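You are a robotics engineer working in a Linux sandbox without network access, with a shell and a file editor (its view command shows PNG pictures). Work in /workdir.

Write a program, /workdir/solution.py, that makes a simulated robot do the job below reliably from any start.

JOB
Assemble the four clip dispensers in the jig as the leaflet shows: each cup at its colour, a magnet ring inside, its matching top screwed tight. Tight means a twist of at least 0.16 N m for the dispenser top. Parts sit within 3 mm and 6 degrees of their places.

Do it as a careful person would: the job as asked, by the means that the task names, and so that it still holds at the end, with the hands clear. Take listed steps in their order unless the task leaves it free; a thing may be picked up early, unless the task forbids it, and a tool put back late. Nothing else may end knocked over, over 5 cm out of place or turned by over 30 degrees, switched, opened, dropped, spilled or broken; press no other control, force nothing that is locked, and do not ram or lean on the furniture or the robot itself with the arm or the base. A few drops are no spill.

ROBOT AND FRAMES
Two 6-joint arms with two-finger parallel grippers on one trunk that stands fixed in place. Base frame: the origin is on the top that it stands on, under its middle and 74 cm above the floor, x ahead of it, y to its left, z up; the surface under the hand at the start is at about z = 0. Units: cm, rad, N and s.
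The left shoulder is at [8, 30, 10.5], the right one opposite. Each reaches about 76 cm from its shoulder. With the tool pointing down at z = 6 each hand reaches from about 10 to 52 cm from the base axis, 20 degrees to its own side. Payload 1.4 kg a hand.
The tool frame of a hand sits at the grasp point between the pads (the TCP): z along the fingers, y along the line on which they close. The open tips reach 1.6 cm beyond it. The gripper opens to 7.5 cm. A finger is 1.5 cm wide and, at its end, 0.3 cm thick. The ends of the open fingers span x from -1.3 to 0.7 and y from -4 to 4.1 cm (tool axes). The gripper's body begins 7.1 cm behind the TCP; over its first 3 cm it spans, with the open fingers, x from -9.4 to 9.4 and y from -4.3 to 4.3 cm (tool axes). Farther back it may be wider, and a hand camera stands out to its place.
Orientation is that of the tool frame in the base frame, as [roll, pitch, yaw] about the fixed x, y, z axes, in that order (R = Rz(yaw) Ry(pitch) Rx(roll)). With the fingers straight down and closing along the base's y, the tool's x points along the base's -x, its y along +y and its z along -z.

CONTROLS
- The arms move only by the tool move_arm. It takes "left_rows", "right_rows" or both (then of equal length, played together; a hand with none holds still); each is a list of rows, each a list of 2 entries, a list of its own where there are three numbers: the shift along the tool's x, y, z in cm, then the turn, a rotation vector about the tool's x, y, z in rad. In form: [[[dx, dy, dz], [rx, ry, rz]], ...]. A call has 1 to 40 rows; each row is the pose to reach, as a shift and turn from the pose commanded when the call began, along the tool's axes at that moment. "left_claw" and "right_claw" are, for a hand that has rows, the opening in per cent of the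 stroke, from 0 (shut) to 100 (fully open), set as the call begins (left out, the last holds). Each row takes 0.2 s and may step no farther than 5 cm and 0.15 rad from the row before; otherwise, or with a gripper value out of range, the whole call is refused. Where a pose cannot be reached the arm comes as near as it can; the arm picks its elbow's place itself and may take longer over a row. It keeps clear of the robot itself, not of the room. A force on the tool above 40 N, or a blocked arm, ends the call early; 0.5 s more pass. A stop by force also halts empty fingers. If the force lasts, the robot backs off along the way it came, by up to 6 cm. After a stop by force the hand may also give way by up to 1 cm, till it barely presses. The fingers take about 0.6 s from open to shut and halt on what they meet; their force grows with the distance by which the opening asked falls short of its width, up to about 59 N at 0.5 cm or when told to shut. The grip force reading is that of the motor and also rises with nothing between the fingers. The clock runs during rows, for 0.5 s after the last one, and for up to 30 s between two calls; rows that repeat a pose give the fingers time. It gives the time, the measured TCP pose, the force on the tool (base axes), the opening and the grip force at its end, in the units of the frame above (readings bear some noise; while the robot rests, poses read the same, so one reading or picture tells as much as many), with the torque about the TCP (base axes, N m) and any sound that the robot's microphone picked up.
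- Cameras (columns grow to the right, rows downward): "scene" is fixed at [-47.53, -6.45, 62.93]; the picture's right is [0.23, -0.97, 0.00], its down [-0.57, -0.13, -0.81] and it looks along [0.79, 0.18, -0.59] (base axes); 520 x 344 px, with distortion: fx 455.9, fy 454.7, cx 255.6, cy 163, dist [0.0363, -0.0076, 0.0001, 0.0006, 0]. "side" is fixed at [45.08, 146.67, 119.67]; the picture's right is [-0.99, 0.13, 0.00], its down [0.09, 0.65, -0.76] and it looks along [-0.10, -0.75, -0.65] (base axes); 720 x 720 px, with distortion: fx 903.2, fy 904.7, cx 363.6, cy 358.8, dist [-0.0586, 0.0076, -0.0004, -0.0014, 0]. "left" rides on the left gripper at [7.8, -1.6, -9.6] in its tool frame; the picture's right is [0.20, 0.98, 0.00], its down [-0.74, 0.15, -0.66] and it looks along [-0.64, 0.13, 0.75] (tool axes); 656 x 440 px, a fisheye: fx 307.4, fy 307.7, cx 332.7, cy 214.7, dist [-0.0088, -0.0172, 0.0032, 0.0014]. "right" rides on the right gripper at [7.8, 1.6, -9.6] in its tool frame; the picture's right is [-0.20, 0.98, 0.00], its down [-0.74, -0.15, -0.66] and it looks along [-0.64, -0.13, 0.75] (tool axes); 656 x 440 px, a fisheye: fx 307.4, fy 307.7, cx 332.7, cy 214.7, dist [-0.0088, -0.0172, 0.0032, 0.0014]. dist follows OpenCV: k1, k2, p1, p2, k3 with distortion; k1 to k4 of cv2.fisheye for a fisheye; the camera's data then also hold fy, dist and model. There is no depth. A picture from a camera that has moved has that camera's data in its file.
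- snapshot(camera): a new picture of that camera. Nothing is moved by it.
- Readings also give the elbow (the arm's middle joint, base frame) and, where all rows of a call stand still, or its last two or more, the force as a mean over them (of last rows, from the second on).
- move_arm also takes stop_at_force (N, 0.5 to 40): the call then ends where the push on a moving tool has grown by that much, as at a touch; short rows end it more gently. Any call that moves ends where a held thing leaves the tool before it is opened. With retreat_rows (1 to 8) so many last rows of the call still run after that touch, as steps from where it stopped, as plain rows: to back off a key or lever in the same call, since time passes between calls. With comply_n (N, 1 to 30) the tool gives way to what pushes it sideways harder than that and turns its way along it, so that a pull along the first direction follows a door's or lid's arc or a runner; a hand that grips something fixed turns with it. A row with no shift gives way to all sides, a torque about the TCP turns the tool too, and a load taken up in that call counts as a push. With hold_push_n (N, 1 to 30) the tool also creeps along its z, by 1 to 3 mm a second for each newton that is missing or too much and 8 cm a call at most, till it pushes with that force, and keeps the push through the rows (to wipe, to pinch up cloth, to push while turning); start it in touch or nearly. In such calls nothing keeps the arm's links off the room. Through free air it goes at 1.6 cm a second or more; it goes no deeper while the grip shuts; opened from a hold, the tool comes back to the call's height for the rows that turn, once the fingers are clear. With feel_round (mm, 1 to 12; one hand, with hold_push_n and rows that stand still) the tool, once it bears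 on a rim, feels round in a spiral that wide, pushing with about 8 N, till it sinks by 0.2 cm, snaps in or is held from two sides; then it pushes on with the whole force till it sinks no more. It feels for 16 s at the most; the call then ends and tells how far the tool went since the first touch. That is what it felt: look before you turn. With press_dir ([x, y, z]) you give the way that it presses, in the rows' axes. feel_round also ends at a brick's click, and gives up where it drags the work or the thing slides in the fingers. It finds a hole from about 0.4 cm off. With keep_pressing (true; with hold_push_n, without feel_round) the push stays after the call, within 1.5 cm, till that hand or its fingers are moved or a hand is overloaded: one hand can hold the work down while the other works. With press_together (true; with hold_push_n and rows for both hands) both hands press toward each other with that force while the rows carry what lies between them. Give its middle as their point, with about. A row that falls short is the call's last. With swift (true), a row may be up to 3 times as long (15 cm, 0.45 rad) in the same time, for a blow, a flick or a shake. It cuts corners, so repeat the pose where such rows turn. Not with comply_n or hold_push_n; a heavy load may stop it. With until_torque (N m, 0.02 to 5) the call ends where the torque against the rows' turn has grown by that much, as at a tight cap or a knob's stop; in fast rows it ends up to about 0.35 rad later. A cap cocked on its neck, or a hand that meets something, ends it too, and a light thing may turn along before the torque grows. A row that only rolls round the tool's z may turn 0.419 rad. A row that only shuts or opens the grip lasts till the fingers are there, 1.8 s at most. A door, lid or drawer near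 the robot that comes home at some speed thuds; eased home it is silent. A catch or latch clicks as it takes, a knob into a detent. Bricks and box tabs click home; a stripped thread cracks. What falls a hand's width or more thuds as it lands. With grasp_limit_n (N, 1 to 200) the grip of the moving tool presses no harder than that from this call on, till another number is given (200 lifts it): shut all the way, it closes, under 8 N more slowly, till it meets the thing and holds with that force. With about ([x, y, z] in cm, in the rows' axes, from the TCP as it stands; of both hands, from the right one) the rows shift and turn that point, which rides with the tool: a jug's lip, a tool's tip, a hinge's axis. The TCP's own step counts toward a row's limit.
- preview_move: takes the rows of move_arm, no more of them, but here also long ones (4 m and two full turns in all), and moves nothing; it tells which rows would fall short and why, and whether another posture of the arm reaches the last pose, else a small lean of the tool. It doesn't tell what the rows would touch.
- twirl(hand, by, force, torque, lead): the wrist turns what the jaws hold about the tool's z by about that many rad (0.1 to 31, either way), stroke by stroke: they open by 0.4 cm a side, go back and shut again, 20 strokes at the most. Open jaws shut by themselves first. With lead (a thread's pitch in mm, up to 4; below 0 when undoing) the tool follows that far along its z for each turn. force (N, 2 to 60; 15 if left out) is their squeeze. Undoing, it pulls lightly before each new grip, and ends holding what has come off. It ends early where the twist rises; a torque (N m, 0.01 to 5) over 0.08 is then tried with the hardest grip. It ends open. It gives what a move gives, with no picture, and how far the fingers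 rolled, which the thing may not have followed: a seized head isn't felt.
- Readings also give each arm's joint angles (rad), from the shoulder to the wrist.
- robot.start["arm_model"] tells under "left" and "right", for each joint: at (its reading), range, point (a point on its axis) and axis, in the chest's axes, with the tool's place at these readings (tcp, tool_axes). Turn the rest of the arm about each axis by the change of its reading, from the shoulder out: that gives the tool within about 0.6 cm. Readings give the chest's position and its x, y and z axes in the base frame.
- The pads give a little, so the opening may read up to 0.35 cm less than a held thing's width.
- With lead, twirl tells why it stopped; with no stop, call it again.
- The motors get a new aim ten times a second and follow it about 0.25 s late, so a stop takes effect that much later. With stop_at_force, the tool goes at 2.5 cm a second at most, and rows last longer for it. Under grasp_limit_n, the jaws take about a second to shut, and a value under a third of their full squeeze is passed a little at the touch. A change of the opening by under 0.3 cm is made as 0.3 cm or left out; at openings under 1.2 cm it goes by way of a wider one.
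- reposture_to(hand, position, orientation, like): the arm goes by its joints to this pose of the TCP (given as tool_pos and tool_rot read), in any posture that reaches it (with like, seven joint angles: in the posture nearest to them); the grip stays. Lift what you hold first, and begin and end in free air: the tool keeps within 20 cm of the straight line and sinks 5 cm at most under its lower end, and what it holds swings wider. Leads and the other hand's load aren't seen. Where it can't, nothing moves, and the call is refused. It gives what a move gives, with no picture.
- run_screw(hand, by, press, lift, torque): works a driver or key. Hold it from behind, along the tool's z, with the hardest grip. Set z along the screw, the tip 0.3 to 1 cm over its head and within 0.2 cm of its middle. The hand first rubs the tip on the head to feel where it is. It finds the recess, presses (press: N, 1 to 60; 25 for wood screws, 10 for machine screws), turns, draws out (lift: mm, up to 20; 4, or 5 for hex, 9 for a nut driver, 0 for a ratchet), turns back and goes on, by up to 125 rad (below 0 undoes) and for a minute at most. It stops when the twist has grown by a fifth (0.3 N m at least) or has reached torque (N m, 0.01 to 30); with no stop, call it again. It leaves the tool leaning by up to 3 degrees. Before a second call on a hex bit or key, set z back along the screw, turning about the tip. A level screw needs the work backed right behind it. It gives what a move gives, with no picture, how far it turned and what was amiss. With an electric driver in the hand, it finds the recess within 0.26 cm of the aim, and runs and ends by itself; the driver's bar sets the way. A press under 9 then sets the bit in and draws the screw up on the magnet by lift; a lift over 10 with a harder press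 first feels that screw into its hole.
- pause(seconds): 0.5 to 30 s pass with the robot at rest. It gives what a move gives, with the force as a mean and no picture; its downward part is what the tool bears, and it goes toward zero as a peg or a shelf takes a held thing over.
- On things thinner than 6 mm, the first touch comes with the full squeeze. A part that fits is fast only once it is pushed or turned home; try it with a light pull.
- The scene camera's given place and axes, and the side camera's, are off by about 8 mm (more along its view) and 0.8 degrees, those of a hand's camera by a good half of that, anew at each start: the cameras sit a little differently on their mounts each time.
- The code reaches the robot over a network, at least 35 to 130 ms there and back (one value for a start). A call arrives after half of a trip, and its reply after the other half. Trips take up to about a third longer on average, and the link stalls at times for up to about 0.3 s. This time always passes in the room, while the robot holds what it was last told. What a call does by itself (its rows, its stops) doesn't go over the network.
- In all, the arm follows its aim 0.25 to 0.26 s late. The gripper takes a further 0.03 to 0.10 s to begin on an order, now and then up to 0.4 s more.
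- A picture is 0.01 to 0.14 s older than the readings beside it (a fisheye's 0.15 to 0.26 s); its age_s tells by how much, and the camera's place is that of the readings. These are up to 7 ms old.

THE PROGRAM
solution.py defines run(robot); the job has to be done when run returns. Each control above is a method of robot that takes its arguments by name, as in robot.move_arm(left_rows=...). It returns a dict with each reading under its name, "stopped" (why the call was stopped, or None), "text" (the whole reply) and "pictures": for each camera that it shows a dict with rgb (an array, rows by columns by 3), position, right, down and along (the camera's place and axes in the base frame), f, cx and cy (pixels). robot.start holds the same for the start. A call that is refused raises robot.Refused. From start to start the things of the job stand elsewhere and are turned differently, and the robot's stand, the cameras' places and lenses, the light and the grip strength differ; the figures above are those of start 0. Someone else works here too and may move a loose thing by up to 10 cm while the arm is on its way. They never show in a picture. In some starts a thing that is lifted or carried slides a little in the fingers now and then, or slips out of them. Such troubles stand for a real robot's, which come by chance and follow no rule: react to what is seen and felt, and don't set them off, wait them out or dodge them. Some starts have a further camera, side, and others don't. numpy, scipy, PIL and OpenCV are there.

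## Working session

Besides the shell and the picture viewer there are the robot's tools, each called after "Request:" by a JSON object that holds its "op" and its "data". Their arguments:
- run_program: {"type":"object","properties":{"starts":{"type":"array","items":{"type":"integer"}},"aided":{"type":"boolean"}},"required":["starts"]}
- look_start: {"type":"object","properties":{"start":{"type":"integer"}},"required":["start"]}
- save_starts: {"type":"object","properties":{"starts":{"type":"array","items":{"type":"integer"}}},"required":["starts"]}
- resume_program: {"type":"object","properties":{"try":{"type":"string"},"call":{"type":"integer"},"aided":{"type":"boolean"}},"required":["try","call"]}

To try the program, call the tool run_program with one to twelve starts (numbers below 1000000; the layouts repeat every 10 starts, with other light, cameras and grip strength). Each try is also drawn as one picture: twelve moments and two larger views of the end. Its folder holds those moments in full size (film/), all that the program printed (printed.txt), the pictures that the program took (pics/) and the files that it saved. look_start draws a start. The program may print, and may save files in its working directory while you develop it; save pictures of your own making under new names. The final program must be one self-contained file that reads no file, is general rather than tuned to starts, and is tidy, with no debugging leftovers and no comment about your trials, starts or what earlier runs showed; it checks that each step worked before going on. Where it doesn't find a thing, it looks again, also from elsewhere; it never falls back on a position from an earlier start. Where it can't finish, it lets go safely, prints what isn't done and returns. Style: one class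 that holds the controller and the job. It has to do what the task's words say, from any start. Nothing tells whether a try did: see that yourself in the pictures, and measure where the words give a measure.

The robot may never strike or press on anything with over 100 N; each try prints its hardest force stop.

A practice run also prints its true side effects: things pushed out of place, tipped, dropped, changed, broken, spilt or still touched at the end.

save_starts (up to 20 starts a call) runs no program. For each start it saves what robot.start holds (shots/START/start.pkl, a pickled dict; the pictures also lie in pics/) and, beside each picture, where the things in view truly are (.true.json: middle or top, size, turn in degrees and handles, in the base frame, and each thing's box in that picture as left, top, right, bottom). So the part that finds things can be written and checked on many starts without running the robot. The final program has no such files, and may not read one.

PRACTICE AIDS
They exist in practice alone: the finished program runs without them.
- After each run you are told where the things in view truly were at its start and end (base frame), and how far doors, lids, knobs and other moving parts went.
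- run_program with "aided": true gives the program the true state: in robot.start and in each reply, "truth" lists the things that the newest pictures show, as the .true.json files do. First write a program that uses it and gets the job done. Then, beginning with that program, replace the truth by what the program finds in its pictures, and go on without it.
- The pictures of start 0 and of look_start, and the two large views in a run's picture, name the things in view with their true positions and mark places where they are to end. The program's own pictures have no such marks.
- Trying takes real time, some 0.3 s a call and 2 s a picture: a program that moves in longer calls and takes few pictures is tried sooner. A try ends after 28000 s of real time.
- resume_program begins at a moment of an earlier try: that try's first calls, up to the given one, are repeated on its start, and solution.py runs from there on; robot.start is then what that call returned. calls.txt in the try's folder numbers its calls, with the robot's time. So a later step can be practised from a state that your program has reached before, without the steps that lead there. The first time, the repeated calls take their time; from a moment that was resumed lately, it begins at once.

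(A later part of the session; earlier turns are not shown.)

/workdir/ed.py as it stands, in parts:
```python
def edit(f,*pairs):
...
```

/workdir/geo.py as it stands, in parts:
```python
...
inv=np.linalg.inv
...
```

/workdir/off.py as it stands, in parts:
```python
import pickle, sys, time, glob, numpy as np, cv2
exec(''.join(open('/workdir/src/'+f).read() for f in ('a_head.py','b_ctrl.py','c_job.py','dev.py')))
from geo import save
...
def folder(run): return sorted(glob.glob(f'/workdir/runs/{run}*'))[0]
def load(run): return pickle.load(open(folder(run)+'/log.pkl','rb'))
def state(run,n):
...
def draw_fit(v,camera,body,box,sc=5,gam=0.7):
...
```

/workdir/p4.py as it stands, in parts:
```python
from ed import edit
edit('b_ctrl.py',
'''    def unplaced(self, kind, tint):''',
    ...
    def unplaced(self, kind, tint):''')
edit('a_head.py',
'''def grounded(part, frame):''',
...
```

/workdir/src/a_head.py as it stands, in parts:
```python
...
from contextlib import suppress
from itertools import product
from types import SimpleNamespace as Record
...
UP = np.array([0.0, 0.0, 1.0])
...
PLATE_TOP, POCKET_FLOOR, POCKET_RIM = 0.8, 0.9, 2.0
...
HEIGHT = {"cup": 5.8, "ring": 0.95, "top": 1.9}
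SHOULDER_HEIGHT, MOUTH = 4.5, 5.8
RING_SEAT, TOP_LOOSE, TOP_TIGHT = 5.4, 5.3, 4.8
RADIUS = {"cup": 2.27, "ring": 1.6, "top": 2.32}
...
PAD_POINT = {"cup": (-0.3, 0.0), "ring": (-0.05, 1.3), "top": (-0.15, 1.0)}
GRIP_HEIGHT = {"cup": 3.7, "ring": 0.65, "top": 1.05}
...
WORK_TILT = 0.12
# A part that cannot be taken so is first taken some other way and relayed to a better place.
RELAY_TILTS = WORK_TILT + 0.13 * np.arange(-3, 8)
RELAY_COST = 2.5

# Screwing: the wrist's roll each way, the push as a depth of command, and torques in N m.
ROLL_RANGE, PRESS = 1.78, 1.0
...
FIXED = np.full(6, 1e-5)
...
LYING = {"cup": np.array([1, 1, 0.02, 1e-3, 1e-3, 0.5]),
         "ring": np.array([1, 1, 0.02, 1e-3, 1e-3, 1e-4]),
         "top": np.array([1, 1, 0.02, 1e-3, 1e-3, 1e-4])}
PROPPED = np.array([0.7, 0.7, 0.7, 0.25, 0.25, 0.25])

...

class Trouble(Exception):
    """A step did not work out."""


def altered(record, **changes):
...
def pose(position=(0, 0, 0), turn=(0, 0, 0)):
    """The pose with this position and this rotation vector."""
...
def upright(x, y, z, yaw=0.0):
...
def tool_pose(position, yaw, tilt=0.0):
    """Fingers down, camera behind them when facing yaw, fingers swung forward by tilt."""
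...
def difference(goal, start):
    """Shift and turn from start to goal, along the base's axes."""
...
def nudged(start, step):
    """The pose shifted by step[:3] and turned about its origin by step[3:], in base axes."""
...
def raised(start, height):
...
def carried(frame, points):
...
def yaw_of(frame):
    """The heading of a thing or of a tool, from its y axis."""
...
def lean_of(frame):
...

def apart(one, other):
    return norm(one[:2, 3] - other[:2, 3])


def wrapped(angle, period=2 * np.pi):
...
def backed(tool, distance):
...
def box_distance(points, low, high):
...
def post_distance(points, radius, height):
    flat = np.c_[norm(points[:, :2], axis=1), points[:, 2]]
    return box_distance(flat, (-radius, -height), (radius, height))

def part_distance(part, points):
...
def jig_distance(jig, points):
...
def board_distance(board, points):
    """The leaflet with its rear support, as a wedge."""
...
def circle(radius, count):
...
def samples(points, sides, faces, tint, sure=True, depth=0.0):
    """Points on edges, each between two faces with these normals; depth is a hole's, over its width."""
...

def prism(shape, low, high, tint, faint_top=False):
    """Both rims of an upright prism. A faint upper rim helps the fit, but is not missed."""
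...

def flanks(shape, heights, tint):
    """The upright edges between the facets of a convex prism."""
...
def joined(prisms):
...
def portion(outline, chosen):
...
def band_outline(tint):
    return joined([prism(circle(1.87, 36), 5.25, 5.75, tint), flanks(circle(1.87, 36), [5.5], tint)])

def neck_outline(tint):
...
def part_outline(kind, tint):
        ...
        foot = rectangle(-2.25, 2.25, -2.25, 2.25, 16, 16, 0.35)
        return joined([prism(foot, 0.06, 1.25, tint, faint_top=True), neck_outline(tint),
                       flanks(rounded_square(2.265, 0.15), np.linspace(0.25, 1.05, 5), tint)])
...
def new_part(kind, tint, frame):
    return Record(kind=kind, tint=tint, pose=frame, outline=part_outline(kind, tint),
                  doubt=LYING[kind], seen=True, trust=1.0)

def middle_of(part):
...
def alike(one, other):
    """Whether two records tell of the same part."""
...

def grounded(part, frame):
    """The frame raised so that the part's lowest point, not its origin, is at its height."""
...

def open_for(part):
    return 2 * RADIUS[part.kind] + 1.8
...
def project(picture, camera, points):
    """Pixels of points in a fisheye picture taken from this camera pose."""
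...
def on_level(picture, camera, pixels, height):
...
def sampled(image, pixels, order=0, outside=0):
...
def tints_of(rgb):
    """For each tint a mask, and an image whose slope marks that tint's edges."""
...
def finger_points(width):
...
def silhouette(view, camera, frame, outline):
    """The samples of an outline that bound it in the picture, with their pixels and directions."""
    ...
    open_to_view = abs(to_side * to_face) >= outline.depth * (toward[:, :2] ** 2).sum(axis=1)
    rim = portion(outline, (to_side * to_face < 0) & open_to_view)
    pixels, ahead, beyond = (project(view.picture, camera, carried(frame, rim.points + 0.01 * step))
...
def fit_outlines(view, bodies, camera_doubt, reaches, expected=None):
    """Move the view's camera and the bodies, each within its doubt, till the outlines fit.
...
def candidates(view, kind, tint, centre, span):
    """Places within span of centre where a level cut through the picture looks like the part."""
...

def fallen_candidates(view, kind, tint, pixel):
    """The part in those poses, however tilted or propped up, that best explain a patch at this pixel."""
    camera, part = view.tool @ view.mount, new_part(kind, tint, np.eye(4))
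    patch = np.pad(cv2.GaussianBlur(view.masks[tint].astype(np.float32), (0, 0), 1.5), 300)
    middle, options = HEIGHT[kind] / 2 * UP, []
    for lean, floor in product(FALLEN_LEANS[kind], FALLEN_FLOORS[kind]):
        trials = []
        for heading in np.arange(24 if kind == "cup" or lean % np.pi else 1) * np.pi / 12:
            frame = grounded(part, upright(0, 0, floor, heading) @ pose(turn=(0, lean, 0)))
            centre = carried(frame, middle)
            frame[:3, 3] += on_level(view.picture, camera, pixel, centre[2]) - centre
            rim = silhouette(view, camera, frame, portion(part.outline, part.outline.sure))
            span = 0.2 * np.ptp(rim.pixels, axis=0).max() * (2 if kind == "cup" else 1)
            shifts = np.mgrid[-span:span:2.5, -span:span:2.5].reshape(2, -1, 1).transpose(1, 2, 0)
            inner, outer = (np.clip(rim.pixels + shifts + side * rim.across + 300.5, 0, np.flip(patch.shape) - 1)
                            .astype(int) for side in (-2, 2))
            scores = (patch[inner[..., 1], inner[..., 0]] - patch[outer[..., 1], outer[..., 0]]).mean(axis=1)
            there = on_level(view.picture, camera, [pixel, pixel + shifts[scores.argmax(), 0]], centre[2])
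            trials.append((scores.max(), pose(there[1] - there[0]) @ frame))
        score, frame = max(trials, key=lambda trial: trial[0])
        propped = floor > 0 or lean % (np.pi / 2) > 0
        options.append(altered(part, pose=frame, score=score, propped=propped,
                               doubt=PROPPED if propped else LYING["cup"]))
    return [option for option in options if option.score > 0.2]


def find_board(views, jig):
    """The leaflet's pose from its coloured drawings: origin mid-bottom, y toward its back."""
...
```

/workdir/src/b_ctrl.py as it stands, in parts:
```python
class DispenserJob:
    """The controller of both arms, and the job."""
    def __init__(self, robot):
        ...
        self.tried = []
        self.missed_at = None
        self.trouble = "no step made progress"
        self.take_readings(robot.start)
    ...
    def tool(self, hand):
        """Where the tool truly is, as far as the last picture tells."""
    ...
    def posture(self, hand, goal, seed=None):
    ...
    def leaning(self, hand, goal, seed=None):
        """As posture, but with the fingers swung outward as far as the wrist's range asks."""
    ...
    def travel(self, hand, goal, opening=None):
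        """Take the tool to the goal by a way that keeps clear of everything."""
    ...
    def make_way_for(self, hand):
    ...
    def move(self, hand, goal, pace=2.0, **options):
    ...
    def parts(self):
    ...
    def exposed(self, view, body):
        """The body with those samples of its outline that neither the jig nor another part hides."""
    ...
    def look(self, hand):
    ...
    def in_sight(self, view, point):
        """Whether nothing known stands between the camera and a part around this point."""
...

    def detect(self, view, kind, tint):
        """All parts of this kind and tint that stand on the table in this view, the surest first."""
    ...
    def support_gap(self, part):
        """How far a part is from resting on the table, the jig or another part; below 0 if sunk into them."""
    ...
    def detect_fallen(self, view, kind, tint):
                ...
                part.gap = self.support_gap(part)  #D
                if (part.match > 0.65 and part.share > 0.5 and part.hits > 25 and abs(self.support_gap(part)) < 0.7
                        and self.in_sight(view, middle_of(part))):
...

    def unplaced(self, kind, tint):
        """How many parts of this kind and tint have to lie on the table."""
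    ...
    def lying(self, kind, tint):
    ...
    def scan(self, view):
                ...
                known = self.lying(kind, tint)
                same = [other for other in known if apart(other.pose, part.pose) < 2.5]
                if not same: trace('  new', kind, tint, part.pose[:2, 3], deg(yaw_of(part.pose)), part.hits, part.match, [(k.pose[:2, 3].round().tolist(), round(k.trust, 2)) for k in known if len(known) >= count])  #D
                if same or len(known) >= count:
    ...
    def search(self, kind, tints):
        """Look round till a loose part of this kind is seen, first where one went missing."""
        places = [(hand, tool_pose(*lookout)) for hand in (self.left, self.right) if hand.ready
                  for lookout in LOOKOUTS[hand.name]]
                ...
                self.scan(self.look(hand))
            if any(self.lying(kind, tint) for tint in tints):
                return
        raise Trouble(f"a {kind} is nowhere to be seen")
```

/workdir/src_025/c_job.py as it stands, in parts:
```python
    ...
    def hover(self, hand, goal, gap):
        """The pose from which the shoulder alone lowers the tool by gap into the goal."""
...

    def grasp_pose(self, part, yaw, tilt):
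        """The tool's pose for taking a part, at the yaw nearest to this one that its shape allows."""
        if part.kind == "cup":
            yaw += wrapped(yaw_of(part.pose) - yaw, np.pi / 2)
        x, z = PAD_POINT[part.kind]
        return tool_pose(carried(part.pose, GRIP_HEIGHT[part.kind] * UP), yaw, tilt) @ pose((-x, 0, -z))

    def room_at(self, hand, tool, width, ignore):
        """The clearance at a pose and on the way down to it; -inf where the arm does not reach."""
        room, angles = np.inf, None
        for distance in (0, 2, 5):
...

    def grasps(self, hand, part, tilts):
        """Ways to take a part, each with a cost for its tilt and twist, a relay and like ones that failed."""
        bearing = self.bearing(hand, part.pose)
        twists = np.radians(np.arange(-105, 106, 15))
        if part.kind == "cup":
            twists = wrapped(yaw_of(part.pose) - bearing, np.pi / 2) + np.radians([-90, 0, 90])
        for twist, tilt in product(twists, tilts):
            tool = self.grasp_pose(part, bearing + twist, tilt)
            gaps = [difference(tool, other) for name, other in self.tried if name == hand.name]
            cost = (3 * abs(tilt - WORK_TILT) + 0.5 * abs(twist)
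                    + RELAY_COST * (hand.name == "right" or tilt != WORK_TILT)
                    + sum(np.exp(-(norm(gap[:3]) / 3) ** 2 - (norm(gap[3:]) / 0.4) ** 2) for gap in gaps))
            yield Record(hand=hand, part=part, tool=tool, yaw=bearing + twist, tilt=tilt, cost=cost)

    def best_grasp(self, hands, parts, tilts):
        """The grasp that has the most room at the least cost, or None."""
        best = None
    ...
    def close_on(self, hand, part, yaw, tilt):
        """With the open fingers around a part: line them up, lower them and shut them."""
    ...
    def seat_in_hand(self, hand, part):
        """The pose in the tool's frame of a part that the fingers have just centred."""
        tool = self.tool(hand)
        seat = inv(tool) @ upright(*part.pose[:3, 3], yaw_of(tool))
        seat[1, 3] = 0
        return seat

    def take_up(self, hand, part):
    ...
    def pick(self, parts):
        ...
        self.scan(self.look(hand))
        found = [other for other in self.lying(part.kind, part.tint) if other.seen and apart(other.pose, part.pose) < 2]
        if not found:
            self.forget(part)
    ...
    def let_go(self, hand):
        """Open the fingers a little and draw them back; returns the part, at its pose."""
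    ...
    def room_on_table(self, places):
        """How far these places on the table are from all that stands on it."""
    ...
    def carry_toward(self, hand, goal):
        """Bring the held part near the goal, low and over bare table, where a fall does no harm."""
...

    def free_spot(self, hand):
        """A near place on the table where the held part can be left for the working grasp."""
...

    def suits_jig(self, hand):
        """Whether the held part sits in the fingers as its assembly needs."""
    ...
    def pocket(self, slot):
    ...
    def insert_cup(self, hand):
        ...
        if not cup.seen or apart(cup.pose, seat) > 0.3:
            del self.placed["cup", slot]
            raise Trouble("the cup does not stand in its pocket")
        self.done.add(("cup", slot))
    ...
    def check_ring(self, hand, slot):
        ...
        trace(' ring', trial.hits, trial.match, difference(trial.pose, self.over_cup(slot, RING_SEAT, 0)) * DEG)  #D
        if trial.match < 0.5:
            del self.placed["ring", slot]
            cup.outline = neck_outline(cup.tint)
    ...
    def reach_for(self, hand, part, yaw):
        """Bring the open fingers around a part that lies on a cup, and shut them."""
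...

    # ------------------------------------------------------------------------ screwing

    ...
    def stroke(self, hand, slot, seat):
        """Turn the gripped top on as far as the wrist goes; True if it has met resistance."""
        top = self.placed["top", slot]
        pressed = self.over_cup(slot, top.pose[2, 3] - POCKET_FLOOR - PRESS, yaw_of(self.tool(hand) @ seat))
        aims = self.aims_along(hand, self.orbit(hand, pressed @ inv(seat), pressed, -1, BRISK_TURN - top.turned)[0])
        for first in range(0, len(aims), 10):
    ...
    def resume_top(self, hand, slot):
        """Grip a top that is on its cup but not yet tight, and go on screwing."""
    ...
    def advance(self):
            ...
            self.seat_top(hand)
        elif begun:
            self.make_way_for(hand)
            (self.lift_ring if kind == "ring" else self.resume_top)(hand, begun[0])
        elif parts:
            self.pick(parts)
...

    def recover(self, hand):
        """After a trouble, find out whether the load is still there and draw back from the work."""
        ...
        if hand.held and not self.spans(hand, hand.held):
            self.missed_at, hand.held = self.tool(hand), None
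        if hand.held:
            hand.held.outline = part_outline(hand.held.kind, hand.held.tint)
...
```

View /workdir/v/a.png

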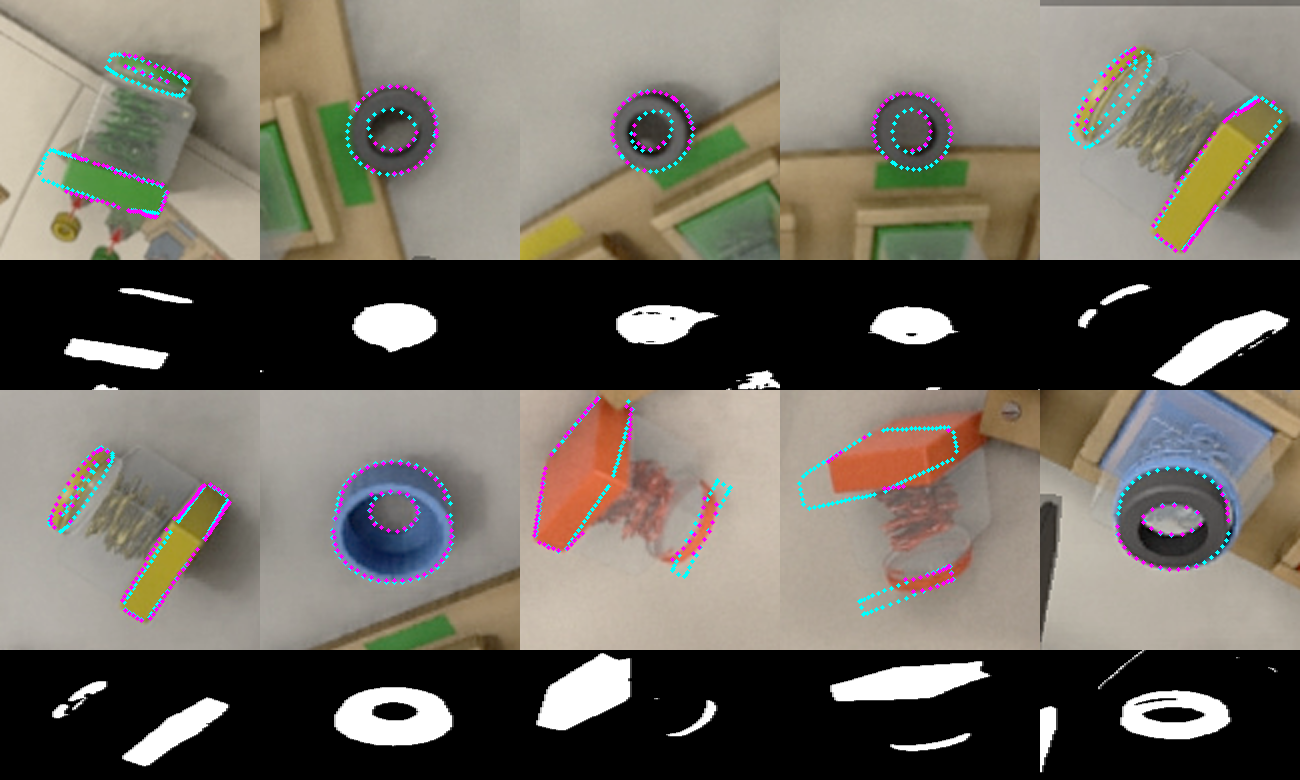

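```bash
cd /workdir && cat > p5.py <<'EOF'
from ed import edit
edit('a_head.py',
('def prism(shape', 'def flanks('),
'''def prism(shape, low, high, tint, sure=(True, True)):
    """Both rims of an upright prism. One that is not sure may be missed on its far side, behind clear plastic."""
    points, normals = shape
    return joined([samples(points + low * UP, normals, -UP, tint, sure[0]),
                   samples(points + high * UP, normals, UP, tint, sure[1])])


''',
"prism(circle(1.87, 36), 5.25, 5.75, tint), flanks", "prism(circle(1.87, 36), 5.25, 5.75, tint, (False, True)),\n                   flanks",
"faint_top=True", "(True, False)",
"rim = portion(outline, (to_side * to_face < 0) & open_to_view)", "rim = portion(altered(outline, sure=outline.sure | (to_side > 0)), (to_side * to_face < 0) & open_to_view)",
('def grounded(', 'def open_for('),
'''def tipped(kind, frame, lean):
    """The pose of a part that stands at this frame, tipped about its y axis and resting at the same level."""
    return frame @ pose((0, 0, RADIUS[kind] * abs(np.sin(lean)) - HEIGHT[kind] * min(np.cos(lean), 0)), (0, lean, 0))


''',
"grounded(part, upright(0, 0, floor, heading) @ pose(turn=(0, lean, 0)))", "tipped(kind, upright(0, 0, floor, heading), lean)",
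"            rim = silhouette(view, camera, frame, portion(part.outline, part.outline.sure))\n", "            rim = silhouette(view, camera, frame, part.outline)\n",
"""outer[..., 0]]).mean(axis=1)""", """outer[..., 0]])[:, rim.sure].mean(axis=1)""")
edit('b_ctrl.py',"part.match > 0.65 and part.share > 0.5 and part.hits > 25 and abs(self.support_gap(part)) < 0.7","part.match > 0.55 and part.share > 0.5 and part.hits > 25 and abs(self.support_gap(part)) < 0.8")
EOF
PYTHONPATH=. python3 p5.py; python3 t63.py | cut -c1-150
```

```text
0 206 cup t137 d28 0.7s 47/0.73 L137p g0.2 e0.7 
1 354 ring t159 d24 0.7s 34/0.61 L9p g0.4 e0.5 | 33/0.60 L19p g-0.2 e0.4 | 32/0.59 L18p g0.8 e1.5 FAR 35/0.67 L1p g-0.6 e8.6
1 376 ring t159 d25 0.6s 44/0.81 L19p g0.6 e0.7 | 44/0.79 L56p g-0.1 e0.7 | 39/0.70 L24p g-0.4 e0.1 
1 374 ring t159 d26 0.4s 32/0.57 L23p g-0.2 e0.2 
1 542 ring t159 d26 0.7s 36/0.63 L24p g0.1 e0.2 | 34/0.61 L11p g0.4 e0.6 | 32/0.58 L52p g-0.4 e0.2 
4 519 cup t92 d20 2.2s  FAR 63/0.57 L80p g0.1 e4.8
4 515 cup t92 d22 2.5s  
4 460 cup t92 d22 3.3s 48/0.79 L90 g0.0 e0.0 | 47/0.77 L90 g0.0 e0.1 | 44/0.72 L92p g0.2 e0.2 
4 555 cup t92 d26 2.1s 67/0.63 L90 g0.0 e0.0 
6 487 top t180 d25 0.9s 64/0.96 L180 g0.1 e0.1 | 63/0.93 L179p g0.6 e0.5 | 48/0.71 L0 g0.0 e0.1 
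6 460 top t180 d28 1.1s 63/0.93 L180 g0.1 e0.1 | 63/0.93 L178p g0.3 e0.3 | 48/0.71 L0 g0.0 e0.2 
6 555 top t180 d30 1.1s 63/0.93 L180 g0.1 e0.1 | 62/0.93 L179p g0.5 e0.4 | 62/0.91 L179p g0.7 e0.8 
7 203 cup t92 d22 2.5s  
7 207 cup t92 d24 2.0s  
7 195 cup t92 d25 2.7s  
7 199 cup t92 d29 0.0s  
8 178 cup t92 d24 3.4s 65/0.77 L90 g0.0 e0.1 | 67/0.80 L93p g0.3 e0.2 | 67/0.80 L93p g0.3 e0.2 FAR 70/0.73 L57p g0.6 e5.3
8 213 cup t92 d27 3.2s 76/0.75 L90 g0.0 e0.0 | 79/0.78 L93p g0.1 e0.0 | 76/0.75 L93p g0.2 e0.1 
9 531 ring t8 d18 0.4s 31/0.58 L7p g-0.5 e0.2 | 31/0.58 L8p g-0.3 e0.1 
9 535 ring t8 d19 0.5s 38/0.72 L8p g-0.5 e0.2 | 36/0.67 L8p g-0.6 e0.3 
9 533 ring t8 d19 1.2s 38/0.86 L8p g-0.4 e0.0 | 38/0.84 L8p g-0.5 e0.1 FAR 32/0.58 L0p g-0.4 e9.1
9 626 ring t8 d23 0.4s 41/0.80 L8p g-0.3 e0.1 | 40/0.80 L7p g-0.7 e0.6 
10 560 top t180 d24 1.1s 60/0.88 L180 g-0.4 e0.1 | 57/0.85 L179p g0.1 e0.6 | 57/0.84 L179p g-0.2 e0.2 
10 564 top t180 d25 1.8s 62/0.93 L180 g-0.3 e0.2 | 64/0.94 L179p g-0.1 e0.6 | 63/0.93 L179p g-0.3 e0.3 
10 635 top t180 d26 1.2s 59/0.88 L180 g-0.3 e0.1 | 50/0.74 L0 g-0.4 e0.1 | 43/0.63 L2p g0.7 e1.2 
10 639 top t180 d28 0.9s 41/0.80 L180 g-0.3 e0.4 | 35/0.67 L0 g-0.4 e0.4 
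12 608 top t90 d22 1.1s 48/0.96 L90 g0.0 e0.1 
12 602 top t90 d23 1.1s 50/0.75 L90 g0.0 e0.1 | 44/0.65 L151p g0.0 e0.7 | 39/0.58 L29p g-0.2 e0.9 
12 600 top t90 d24 1.4s 51/0.77 L90 g0.0 e0.1 | 54/0.82 L89p g0.7 e0.7 | 51/0.76 L131p g0.0 e0.3 
12 610 top t90 d25 0.7s 41/0.66 L90 g0.0 e0.1 
13 534 top t110 d22 1.2s 31/0.91 L120p g-0.4 e0.6 | 34/0.74 L119p g-0.3 e0.4 | 29/0.59 L60p g-0.3 e0.3 
13 530 top t110 d24 1.3s  
13 532 top t110 d26 1.3s 31/0.69 L115p g0.1 e0.6 | 30/0.67 L109p g0.1 e0.4 
13 542 top t110 d27 1.4s  
15 177 cup t92 d22 3.5s 75/0.77 L90 g0.0 e0.1 | 74/0.76 L90 g0.0 e0.1 | 60/0.76 L93p g0.5 e0.4 
15 181 cup t92 d26 1.0s 84/0.82 L90 g0.0 e0.1 | 86/0.84 L91p g0.1 e0.1 
15 191 cup t92 d28 3.1s 73/0.91 L90 g0.0 e0.1 | 73/0.91 L90 g0.0 e0.1 | 73/0.91 L91p g0.0 e0.1 
```

```bash
cd /workdir && cat > t65.py <<'EOF'
from off import *
O=pickle.load(open('v/odd.pkl','rb')); ims=[]
for o in O:
    if (o['ci'],o['n']) not in [(4,519),(4,515),(7,207),(7,195),(7,203)]: continue
    j,v=o['j'],o['v']; v.masks,v.slopes=tints_of(v.picture['rgb']); cam=v.tool@v.mount; px=project(v.picture,cam,o['P']); T=[]
    for h in np.arange(36)*np.pi/18:
        p=new_part('cup',o['tint'],tipped('cup',upright(0,0,0,h),np.pi/2)); p.pose[:2,3]+=(o['P']-middle_of(p))[:2]; p.doubt=np.array([1,1,.1,.03,.03,.5]); fit_outlines(v,[p],FIXED,(6,4,2.5,2.5)); T.append(p)
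    p=max(T,key=lambda p:p.hits); print(o['ci'],o['n'],p.hits,round(p.match,2),middle_of(p)-o['P'],deg(lean_of(p.pose)).round(),px.round())
    c=np.clip(px.astype(int),75,(580,364)); ims.append(draw_fit(v,cam,p,(c[0]-75,c[1]-75,c[0]+75,c[1]+75),3))
ims.append(ims[0]*0); save('v/a.png',np.vstack([np.hstack(ims[:3]),np.hstack(ims[3:])]))
EOF
python3 t65.py
```

```text
4 519 39 0.93 [ 0.09 -0.03 -0.13] 93.0 [359.  32.]
4 515 68 0.61 [ 0.02 -0.1  -0.16] 93.0 [205.  66.]
7 203 27 0.59 [-0.66 -0.68 -0.08] 90.0 [221.  46.]
7 207 21 0.18 [-0.2   0.03 -0.07] 91.0 [357. 131.]
7 195 36 0.32 [-0.36 -0.48 -0.31] 92.0 [136. 112.]
```

View /workdir/v/a.png

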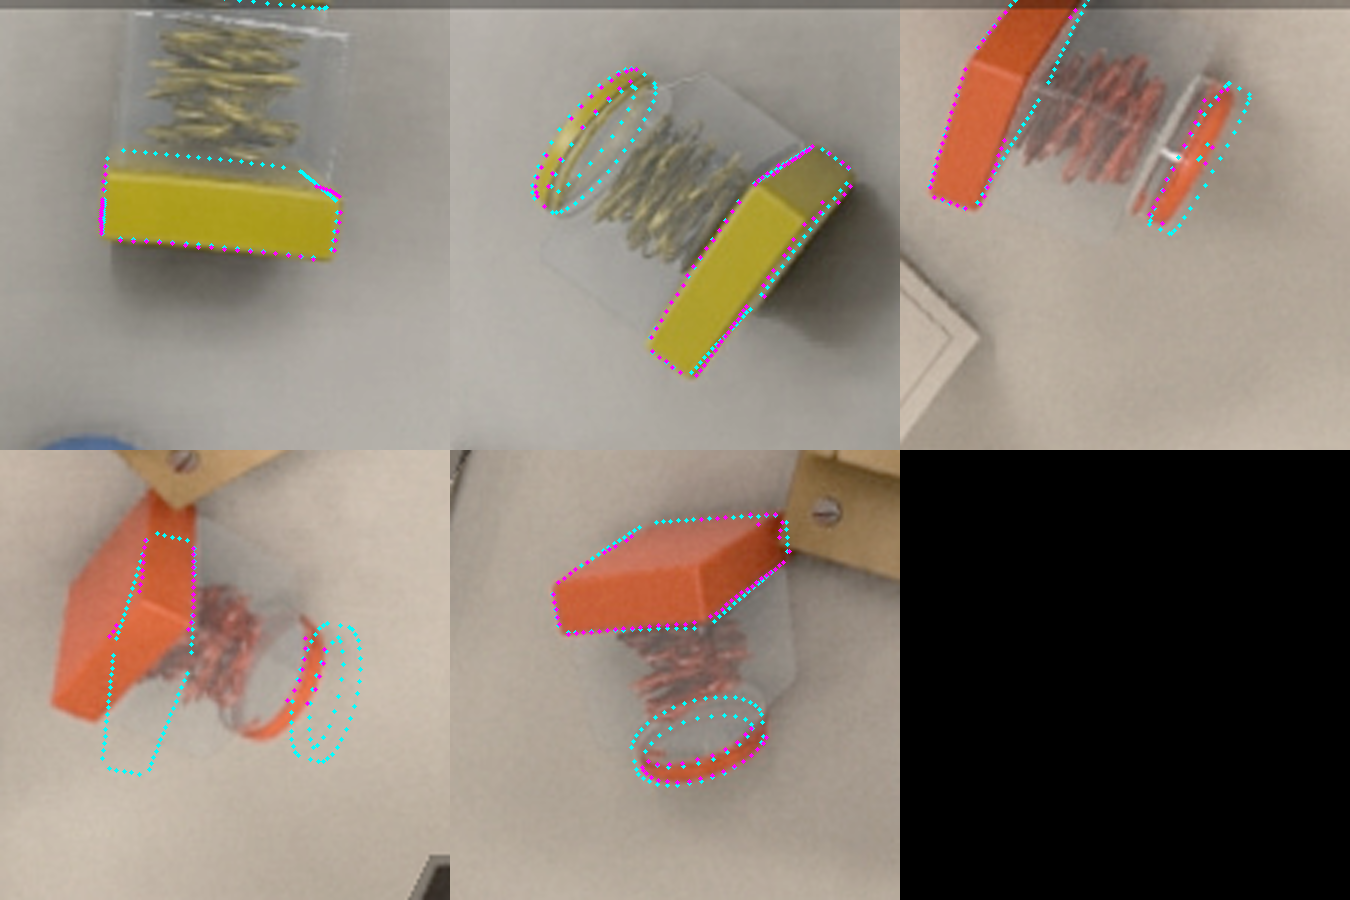

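```bash
cd /workdir && cat > p6.py <<'EOF'
from ed import edit
edit('a_head.py',
('RELAY_TILTS = ', '# Screwing:'),
'''RELAY_TILTS = WORK_TILT + 0.13 * np.arange(-7, 8)
RELAY_COST = 2.5
# A part may be let go with these leans; it settles at the nearest quarter turn.
RELEASE_LEANS = (0, 0.17, 0.35, np.pi / 2, np.pi / 2 + 0.15, np.pi)
# Held at more than these slants to the fingers, it needs one or two relays more to stand upright.
SLANT_STAGES = np.array([1.15, 2.52])

''',
('PROPPED = ', 'class Trouble('),
'''TUMBLED = np.array([1, 1, 0.1, 0.03, 0.03, 0.5])
PROPPED = np.array([0.7, 0.7, 0.7, 0.25, 0.25, 0.25])

# A fallen part is looked for at these (lean, spin about its axis), on supports of these heights.
FALLEN_TURNS = {"cup": [*product((0, 25, 60, 90, 135, 180), [0]), (90, 30), (90, -30)],
                "ring": [*product((0, 28, 58, 90), [0])],
                "top": [*product((0, 28, 58, 90, 122, 152, 180), [0])]}
FALLEN_FLOORS = {"cup": (0, 1.5), "ring": (0, 1.5, 6), "top": (0, 1.5, 6)}


''',
"doubt=LYING[kind], seen=True, trust=1.0)", "doubt=LYING[kind], seen=True, trust=1.0, propped=False)",
"return box_distance(flat, (-radius, -height), (radius, height))", "return box_distance(flat, (-radius, 0), (radius, height))",
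'''def apart(one, other):''', '''def slant_of(seat):
    """How far the fingers are swung forward from the axis of a part that has this pose in the tool's frame."""
    return np.arctan2(seat[0, 2], -seat[2, 2]) * -1


def apart(one, other):''',
('def fallen_candidates(', 'def find_board('),
'''def fallen_candidates(view, kind, tint, pixel):
    """The part in those poses, however tilted or propped up, that best explain a patch at this pixel."""
    camera, part = view.tool @ view.mount, new_part(kind, tint, np.eye(4))
    patch = cv2.GaussianBlur(view.masks[tint].astype(np.float32), (0, 0), 1.5)

    def slid_to_fit(frame):
        middle = middle_of(altered(part, pose=frame))
        frame = pose(on_level(view.picture, camera, pixel, middle[2]) - middle) @ frame
        rim = silhouette(view, camera, frame, part.outline)
        span = min((0.4 if kind == "cup" else 0.2) * np.ptp(rim.pixels, axis=0).max(), 50)
        shifts = np.mgrid[-span:span:2.5, -span:span:2.5].reshape(2, -1).T
        inner, outer = (sampled(patch, (rim.pixels + side * rim.across)[rim.sure] + shifts[:, None]) for side in (-2, 2))
        scores = (inner - outer).mean(axis=1)
        here, there = on_level(view.picture, camera, [pixel, pixel + shifts[scores.argmax()]], middle[2])
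        return scores.max(), pose(there - here) @ frame

    for (lean, spin), floor in product(FALLEN_TURNS[kind], FALLEN_FLOORS[kind]):
        headings = np.radians(np.arange(0, 360 if lean % 180 else 90 if kind == "cup" else 1, 15))
        frames = [tipped(kind, upright(0, 0, floor, heading), np.radians(lean)) for heading in headings]
        score, frame = max((slid_to_fit(frame @ upright(0, 0, 0, np.radians(spin))) for frame in frames),
                           key=lambda trial: trial[0])
        propped = bool(floor or lean % 90 or spin)
        if score > 0.2:
            yield altered(part, pose=frame, propped=propped, doubt=PROPPED if propped else TUMBLED)


''')
edit('b_ctrl.py',
"""        self.missed_at = None
""", """        self.fallen = set()
        self.missed_at = self.dropped = None
""",
('    def detect(self, view', '    def unplaced('),
'''    def standing_parts(self, view, kind, tint):
        """Parts of this kind and tint that stand upright on the table."""
        camera = view.tool @ view.mount
        for x, y in candidates(view, kind, tint, camera[:2, 3] + 12 * camera[:2, 2], 26):
            if jig_distance(self.jig.pose, [(x, y, 0)]) < 0 or not self.in_sight(view, (x, y, HEIGHT[kind])):
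                continue
            trials = [new_part(kind, tint, upright(x, y, 0, yaw))
                      for yaw in (np.arange(4) * np.pi / 8 if kind == "cup" else [0])]
            for trial in trials:
                fit_outlines(view, [trial], FIXED, (5, 3, 2.5))
            yield max(trials, key=lambda trial: trial.hits)

    def fallen_parts(self, view, kind, tint):
        """Parts of this kind and tint that rest on something in whatever pose a fall has left them."""
        stats, pixels = cv2.connectedComponentsWithStats(view.masks[tint] & (1 - view.hidden))[2:]
        for pixel in pixels[1:][stats[1:, cv2.CC_STAT_AREA] > 250]:
            for part in fallen_candidates(view, kind, tint, pixel):
                trial = self.exposed(view, part)
                fit_outlines(view, [trial], FIXED, (6, 4, 2.5, 2.5))
                points = carried(trial.pose, part.outline.points)
                gaps = [points[:, 2], jig_distance(self.jig.pose, points), board_distance(self.board, points)]
                gaps += [part_distance(other, points) for other in self.parts() if not alike(other, trial)]
                trial.gap = np.min(gaps)  #D
                if (abs(np.min(gaps)) < 0.8 and trial.hits > 25 and self.in_sight(view, middle_of(trial))
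                        and not any(alike(other, trial) for other in self.placed.values())):
                    yield altered(trial, outline=part.outline)

    def detect(self, view, kind, tint):
        """All loose parts of this kind and tint in this view, the surest first."""
        trials = list(self.standing_parts(view, kind, tint))
        if (kind, tint) in self.fallen:
            trials += self.fallen_parts(view, kind, tint)
        found = [altered(part, trust=part.match, doubt=0.3 * part.doubt) for part in trials
                 if part.match > 0.55 and part.share > 0.5 and part.hits > 20]
        found.sort(key=lambda part: -part.hits * part.match * (0.85 if part.propped else 1))
        return [part for index, part in enumerate(found) if not any(alike(part, other) for other in found[:index])]

''',
"same = [other for other in known if apart(other.pose, part.pose) < 2.5]", "same = [other for other in known if alike(other, part)]",
"deg(yaw_of(part.pose)), part.hits, part.match, [(k.pose", "deg(yaw_of(part.pose)), 'z', part.pose[2, 3], 'lean', deg(lean_of(part.pose)), part.hits, part.match, [(k.pose",
'''        """Look round till a loose part of this kind is seen, first where one went missing."""
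''', '''        """Look round till one more loose part of this kind is seen, first where one went missing."""
        def count():
            return sum(len(self.lying(kind, tint)) for tint in tints)

        known = count()
''',
"""            if any(self.lying(kind, tint) for tint in tints):
                return
""", """            if count() > known:
                return
        self.fallen.update(product([kind], tints))
""")
edit('c_job.py',
('    def grasp_pose(', '    def room_at('),
'''    def grasp_pose(self, part, yaw, tilt):
        """The tool's pose for taking a part, as near to this yaw and tilt as its shape and its support allow."""
        wish = inv(part.pose) @ tool_pose((0, 0, 0), yaw, tilt)
        yaw = yaw_of(wish) - (wrapped(yaw_of(wish), np.pi / 2) if part.kind == "cup" else 0)
        x, z = PAD_POINT[part.kind]
        tool = part.pose @ tool_pose(GRIP_HEIGHT[part.kind] * UP, yaw, slant_of(inv(wish))) @ pose((-x, 0, -z))
        floor = POCKET_FLOOR + MOUTH if part.kind == "ring" and part.pose[2, 3] > RING_SEAT else 0
        return raised(tool, max(0, floor + 0.15 - carried(tool, np.vstack(finger_points(open_for(part))))[:, 2].min()))

''',
('    def grasps(', '    def best_grasp('),
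'''    def grasps(self, hand, part, tilts):
        """Ways to take a part, each with a cost for its slant and twist, relays and like ones that failed."""
        bearing = self.bearing(hand, part.pose)
        blocks_jig = jig_distance(self.jig.pose, [middle_of(part) * (1, 1, 0)]) < 1
        for twist, tilt in product(np.radians(np.arange(-105, 106, 15)), tilts):
            tool = self.grasp_pose(part, bearing + twist, tilt)
            if abs(wrapped(yaw_of(tool) - bearing - twist)) > np.radians(7.5):
                continue
            slant = slant_of(inv(tool) @ part.pose)
            relays = (hand is self.right or abs(slant - WORK_TILT) > 0.07) + 2 * np.sum(abs(slant) > SLANT_STAGES)
            gaps = [difference(tool, other) for name, other in self.tried if name == hand.name]
            cost = (3 * abs(slant - WORK_TILT) + 0.5 * abs(twist) + 6 * abs(tool[2, 1]) + RELAY_COST * relays
                    + sum(np.exp(-(norm(gap[:3]) / 3) ** 2 - (norm(gap[3:]) / 0.4) ** 2) for gap in gaps))
            yield Record(hand=hand, part=part, tool=tool, yaw=yaw_of(tool), tilt=tilt, cost=cost - 30 * blocks_jig[0])

''',
"""        tool = self.tool(hand)
        seat = inv(tool) @ upright(*part.pose[:3, 3], yaw_of(tool))
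        seat[1, 3] = 0
        return seat
""", """        seat = inv(self.tool(hand)) @ part.pose
        seat[1, 3] = 0
        return seat @ upright(0, 0, 0, yaw_of(inv(seat)))
""",
"""        found = [other for other in self.lying(part.kind, part.tint) if other.seen and apart(other.pose, part.pose) < 2]
""", """        found = [other for other in self.loose if other.seen and alike(other, part)
                 and other.pose[:3, 2] @ part.pose[:3, 2] > 0.95]
""",
('    def free_spot(', '    def suits_jig('),
'''    def spots(self, hand, lean):
        """Near places where the hand can leave its part at this lean, each with the room that it has there."""
        part, here = hand.held, self.tool(hand) @ hand.held.pose
        places = carried(self.jig.pose, [(x, y, 0) for x in range(-32, 31, 2) for y in range(-8, 23, 2)])
        room = self.room_on_table(places)
        handy = abs(norm(places[:, :2] - self.left.points[0, :2], axis=1) - 31) < 11
        order = np.argsort(norm(places - here[:3, 3], axis=1) + 6 * np.maximum(6.5 - room, 0))
        for place, twist in product(places[order[((room > 3.5) & handy)[order]]],
                                    (0, wrapped(yaw_of(here) - self.bearing(hand, here)), -np.pi / 2, np.pi / 2)):
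            spot = upright(*place, self.bearing(hand, pose(place)) + twist)
            gap = self.room_at(hand, raised(tipped(part.kind, spot, lean), 0.5) @ inv(part.pose), open_for(part), None)
            if gap > 0:
                yield spot, gap

    def free_spot(self, hand):
        """The pose in which to leave the held part, as upright as may be and easy to take again, and how it settles."""
        part, slant = hand.held, slant_of(hand.held.pose)
        for lean in np.copysign(RELEASE_LEANS, slant):
            best, least = None, np.inf
            for spot, gap in islice(self.spots(hand, lean), 40 if abs(slant - lean) < 1.1 else 0):
                settled = new_part(part.kind, part.tint, tipped(part.kind, spot, lean - wrapped(lean, np.pi / 2)))
                grasp = self.best_grasp([altered(self.left, held=None)], [settled],
                                        [WORK_TILT] if abs(lean) < 1 else RELAY_TILTS)
                if grasp and grasp.cost + 4 * max(1 - gap, 0) < least:
                    best, least = (tipped(part.kind, spot, lean), settled), grasp.cost + 4 * max(1 - gap, 0)
                if least < 0.8:
                    break
            if best:
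                return best
        raise Trouble(f"there is no free place for the {part.kind}")

    def set_down(self, hand):
        """Leave the held part on the table, where the left hand can take it better."""
        spot, settled = self.free_spot(hand)
        trace('SET DOWN', spot[:2, 3], deg(yaw_of(spot)), 'lean', deg(lean_of(spot)), 'slant', deg(slant_of(hand.held.pose)))  #D
        self.carry_toward(hand, spot)
        self.travel(hand, raised(spot, 1.5) @ inv(hand.held.pose))
        self.look(hand)
        self.move(hand, raised(spot, -0.25) @ inv(hand.held.pose), 0.5)
        trace(' down', difference(self.tool(hand) @ hand.held.pose, spot) * DEG)  #D
        shift = difference(self.let_go(hand).pose, spot) * (1, 1, 0, 0, 0, 1)
        self.loose.append(altered(settled, pose=nudged(settled.pose, shift),
                                  doubt=settled.doubt if lean_of(spot) < 1 else TUMBLED))
        self.look(hand)

''',
('        if trial.match < 0.5:\n            del self.placed["ring"', '    # ------------------------------------------------------------------------ screwing'),
'''        if trial.match < 0.5 or lean_of(trial.pose) > 0.05:
            cup.outline = neck_outline(cup.tint)
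            self.lose(self.placed.pop(("ring", slot)), trial.pose)
            raise Trouble("the ring does not lie level in the cup")
        self.done.add(("ring", slot))

''',
"""            del self.placed["cup", slot]
""", """            self.lose(self.placed.pop(("cup", slot)), seat)
""",
"""        top = self.placed["top", slot]
        self.reach_for(hand, top, yaw_of(self.pocket(slot)) + 0.5)
""", """        top, yaw = self.placed["top", slot], yaw_of(self.pocket(slot)) + 0.5
        self.make_way_for(hand)
        self.travel(hand, backed(self.grasp_pose(top, yaw, WORK_TILT), 4), open_for(top))
        self.look(hand)
        self.move(hand, self.hover(hand, self.grasp_pose(top, yaw, WORK_TILT), 0.8))
        self.close_on(hand, top, yaw, WORK_TILT)
""",
"""        elif begun:
            self.make_way_for(hand)
            (self.lift_ring if kind == "ring" else self.resume_top)(hand, begun[0])
""", """        elif self.dropped:
            part, self.dropped = self.dropped, None
            if len(self.lying(part.kind, part.tint)) < self.unplaced(part.kind, part.tint):
                self.search(part.kind, [part.tint])
        elif begun:
            self.resume_top(hand, begun[0])
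""",
"""            self.missed_at, hand.held = self.tool(hand), None
""", """            self.lose(hand.held, self.tool(hand))
            hand.held = None
""",
"""    def recover(self, hand):""", '''    def lose(self, part, place):
        """Note that a part has got away near this place, and may now lie anyhow."""
        self.fallen.add((part.kind, part.tint))
        self.dropped, self.missed_at = part, place

    def recover(self, hand):''')
edit('a_head.py', "from itertools import product", "from itertools import islice, product",
"np.arctan2(seat[0, 2], -seat[2, 2]) * -1", "np.arctan2(seat[0, 2], -seat[2, 2])")
EOF
PYTHONPATH=. python3 p6.py; grep -n "begun" src/c_job.py; python3 - <<'EOF'
from off import *
for t in (0.3,-0.5,2.5): print(t, slant_of(inv(tool_pose((0,0,0),0.7,t))), slant_of(inv(tool_pose((0,0,0),0.7,t))@tipped('cup',upright(0,0,0,.7),0.2)))
j=state('025_start123',446); print(deg(j.left.limits))
EOF
```

```text
483:        begun = [slot for slot in slots if (kind, slot) in self.placed]
500:        elif begun:
501:            self.resume_top(hand, begun[0])
0.3 -0.3 -0.5
-0.5 0.49999999999999994 0.3
2.5 -2.5 -2.7
[[-148.  173.]
 [ -88.  118.]
 [   2.  175.]
 [ -88.   88.]
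 [   2.  178.]
 [-118.  118.]]
```

```bash
cd /workdir && sed -i 's/np.arctan2(seat\[0, 2\], -seat\[2, 2\])/np.arctan2(-seat[0, 2], -seat[2, 2])/' src/a_head.py && cat > t66.py <<'EOF'
# kinematic rehearsal of righting
from off import *
from multiprocessing import Pool
DispenserJob.barred=lambda *a: False
def trace(*a): pass
import off; off.trace=trace
def one(seed):
    rng=np.random.default_rng(seed); run=f'025_start{120+seed%10}'; S=sorted(pickle.load(open(folder(run)+'/states.pkl','rb')))
    kind,lean=[('cup',90),('cup',180),('top',180),('top',90),('ring',90),('top',180),('cup',90)][seed%7]
    ok=[n for n in S if (lambda j:j.left.held and j.left.held.kind==kind)(state(run,n))]
    j=state(run,ok[rng.integers(len(ok))]); j.fallen=set(); j.tried=[]; tint=j.left.held.tint; j.left.held=None
    while True:
        f=j.jig.pose@upright(rng.uniform(-28,22),rng.uniform(3,20),0,rng.uniform(0,6.28)); p=new_part(kind,tint,tipped(kind,f,np.radians(lean)))
        P=carried(p.pose,p.outline.points)*(1,1,0)
        if j.room_on_table(P).min()>0.1: break
    out=f"{seed} {kind}{lean} at {(inv(j.jig.pose)@f)[:2,3].round()} hd{deg(wrapped(yaw_of(f)-j.bearing(j.left,f))):.0f}:"; t0=time.time()
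    for c in range(6):
        g=j.best_grasp([j.left,j.right],[p],RELAY_TILTS)
        if g is None: return out+' NOGRASP',None
        h=g.hand; h.angles=j.posture(h,g.tool); h.held=new_part(kind,tint,j.seat_in_hand(h,p)); h.held.seen=True
        out+=f" {h.name[0]}t{deg(g.tilt):.0f}w{deg(wrapped(g.yaw-j.bearing(h,p.pose))):.0f}r{g.room:.1f}"
        if j.suits_jig(h): return out+f' OK {time.time()-t0:.0f}s',c
        try: spot,p=j.free_spot(h)
        except Trouble: return out+' NOSPOT',None
        out+=f">L{deg(lean_of(spot)):.0f}t{deg(slant_of(inv(spot@inv(h.held.pose)))):.0f}"
        a=j.leaning(h,backed(j.tool(h),1.6)); h.angles=a
        j.follow=lambda *a,**k:None
        try: j.travel(h,raised(spot,1.5)@inv(h.held.pose))
        except Trouble as e: out+='!'+str(e)[-8:]
        h.held=None
    return out+' LOOP',None
if __name__=='__main__':
    R=Pool(8).map(one,range(int(sys.argv[1]),int(sys.argv[2])))
    for o,c in R:
        if c is None or len(sys.argv)>3 or '!' in o: print(o)
    print(np.bincount([c for _,c in R if c is not None]),sum(c is None for _,c in R))
EOF
nproc; time python3 t66.py 0 21 all
```

```text
2
0 cup90 at [15. 12.] hd154: NOGRASP
1 cup180 at [-12.  10.] hd37: lt44w-53r1.2>L90t-46 lt-45w90r1.4>L0t45 lt7w0r3.0 OK 14s
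2 top180 at [-13.  17.] hd139: rt37w0r1.1>L99t-45 rt37w-90r1.5>L10t-44 lt7w15r1.4 OK 44s
3 top90 at [-16.  17.] hd-38: rt29w-4r1.5>L10t-51 lt7w15r1.4 OK 27s
4 ring90 at [-2. 20.] hd99: lt-45w99r1.4>L0t45 lt7w0r1.3 OK 2s
5 top180 at [12. 12.] hd153: lt-38w75r1.2>L90t52 lt-45w75r2.0>L0t45 lt7w0r1.4 OK 10s
6 cup90 at [21. 14.] hd-81: lt-8w-81r1.7>L90t-8 lt-45w90r1.4>L0t45 lt7w0r3.0 OK 15s
7 cup90 at [17. 16.] hd119: lt44w-61r1.3>L0t-46 lt7w0r3.0 OK 2s
8 cup180 at [-15.  13.] hd-34: rt37w9r1.3>L90t-53 rt-8w90r1.3>L90t-8 lt44w-37r1.2>L0t-46 lt7w0r2.0 OK 29s
9 top180 at [-14.  13.] hd26: lt-38w-45r1.2>L90t52 rt44w6r2.1>L0t-46 lt7w15r1.4 OK 13s
10 top90 at [-18.  17.] hd171: rt-1w18r2.0>L90t-1 lt44w-33r1.7>L0t-46 lt7w0r1.4 OK 12s
11 ring90 at [-21.  19.] hd151: lt29w-29r0.2>L20t-41 lt7w0r1.3 OK 18s
12 top180 at [-15.  10.] hd-91: rt37w0r1.2>L99t-45 rt37w-90r1.2>L10t-44 lt7w-15r1.4 OK 32s
13 cup90 at [15. 17.] hd134: lt37w-46r1.5>L0t-53 lt7w0r3.0 OK 1s
14 cup90 at [-17.  14.] hd100: lt-38w100r1.3>L0t52 lt7w0r3.0 OK 3s
15 cup180 at [-11.  11.] hd88: lt-38w88r1.2>L99t44 lt-45w88r1.4>L0t45 lt7w0r3.0 OK 18s
16 top180 at [-19.  15.] hd172: rt44w0r1.2>L90t-46 lt29w66r1.0>L10t-51!free way lt7w0r1.4 OK 28s
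17 top90 at [-20.  12.] hd-111: rt29w-80r0.3>L20t-41!free way lt7w0r1.4 OK 21s
18 ring90 at [8. 8.] hd92: lt-45w92r0.7>L0t45 lt7w0r1.3 OK 1s
19 top180 at [18.  8.] hd71: lt37w-30r1.1>L90t-53 lt-38w-90r1.3>L10t42 lt7w0r1.4 OK 14s
20 cup90 at [21. 15.] hd-162: lt37w18r1.5>L0t-53 lt7w0r3.0 OK 1s
[ 0  9 10  1] 1
real	0m47.122s
user	1m30.226s
sys	0m1.534s
```

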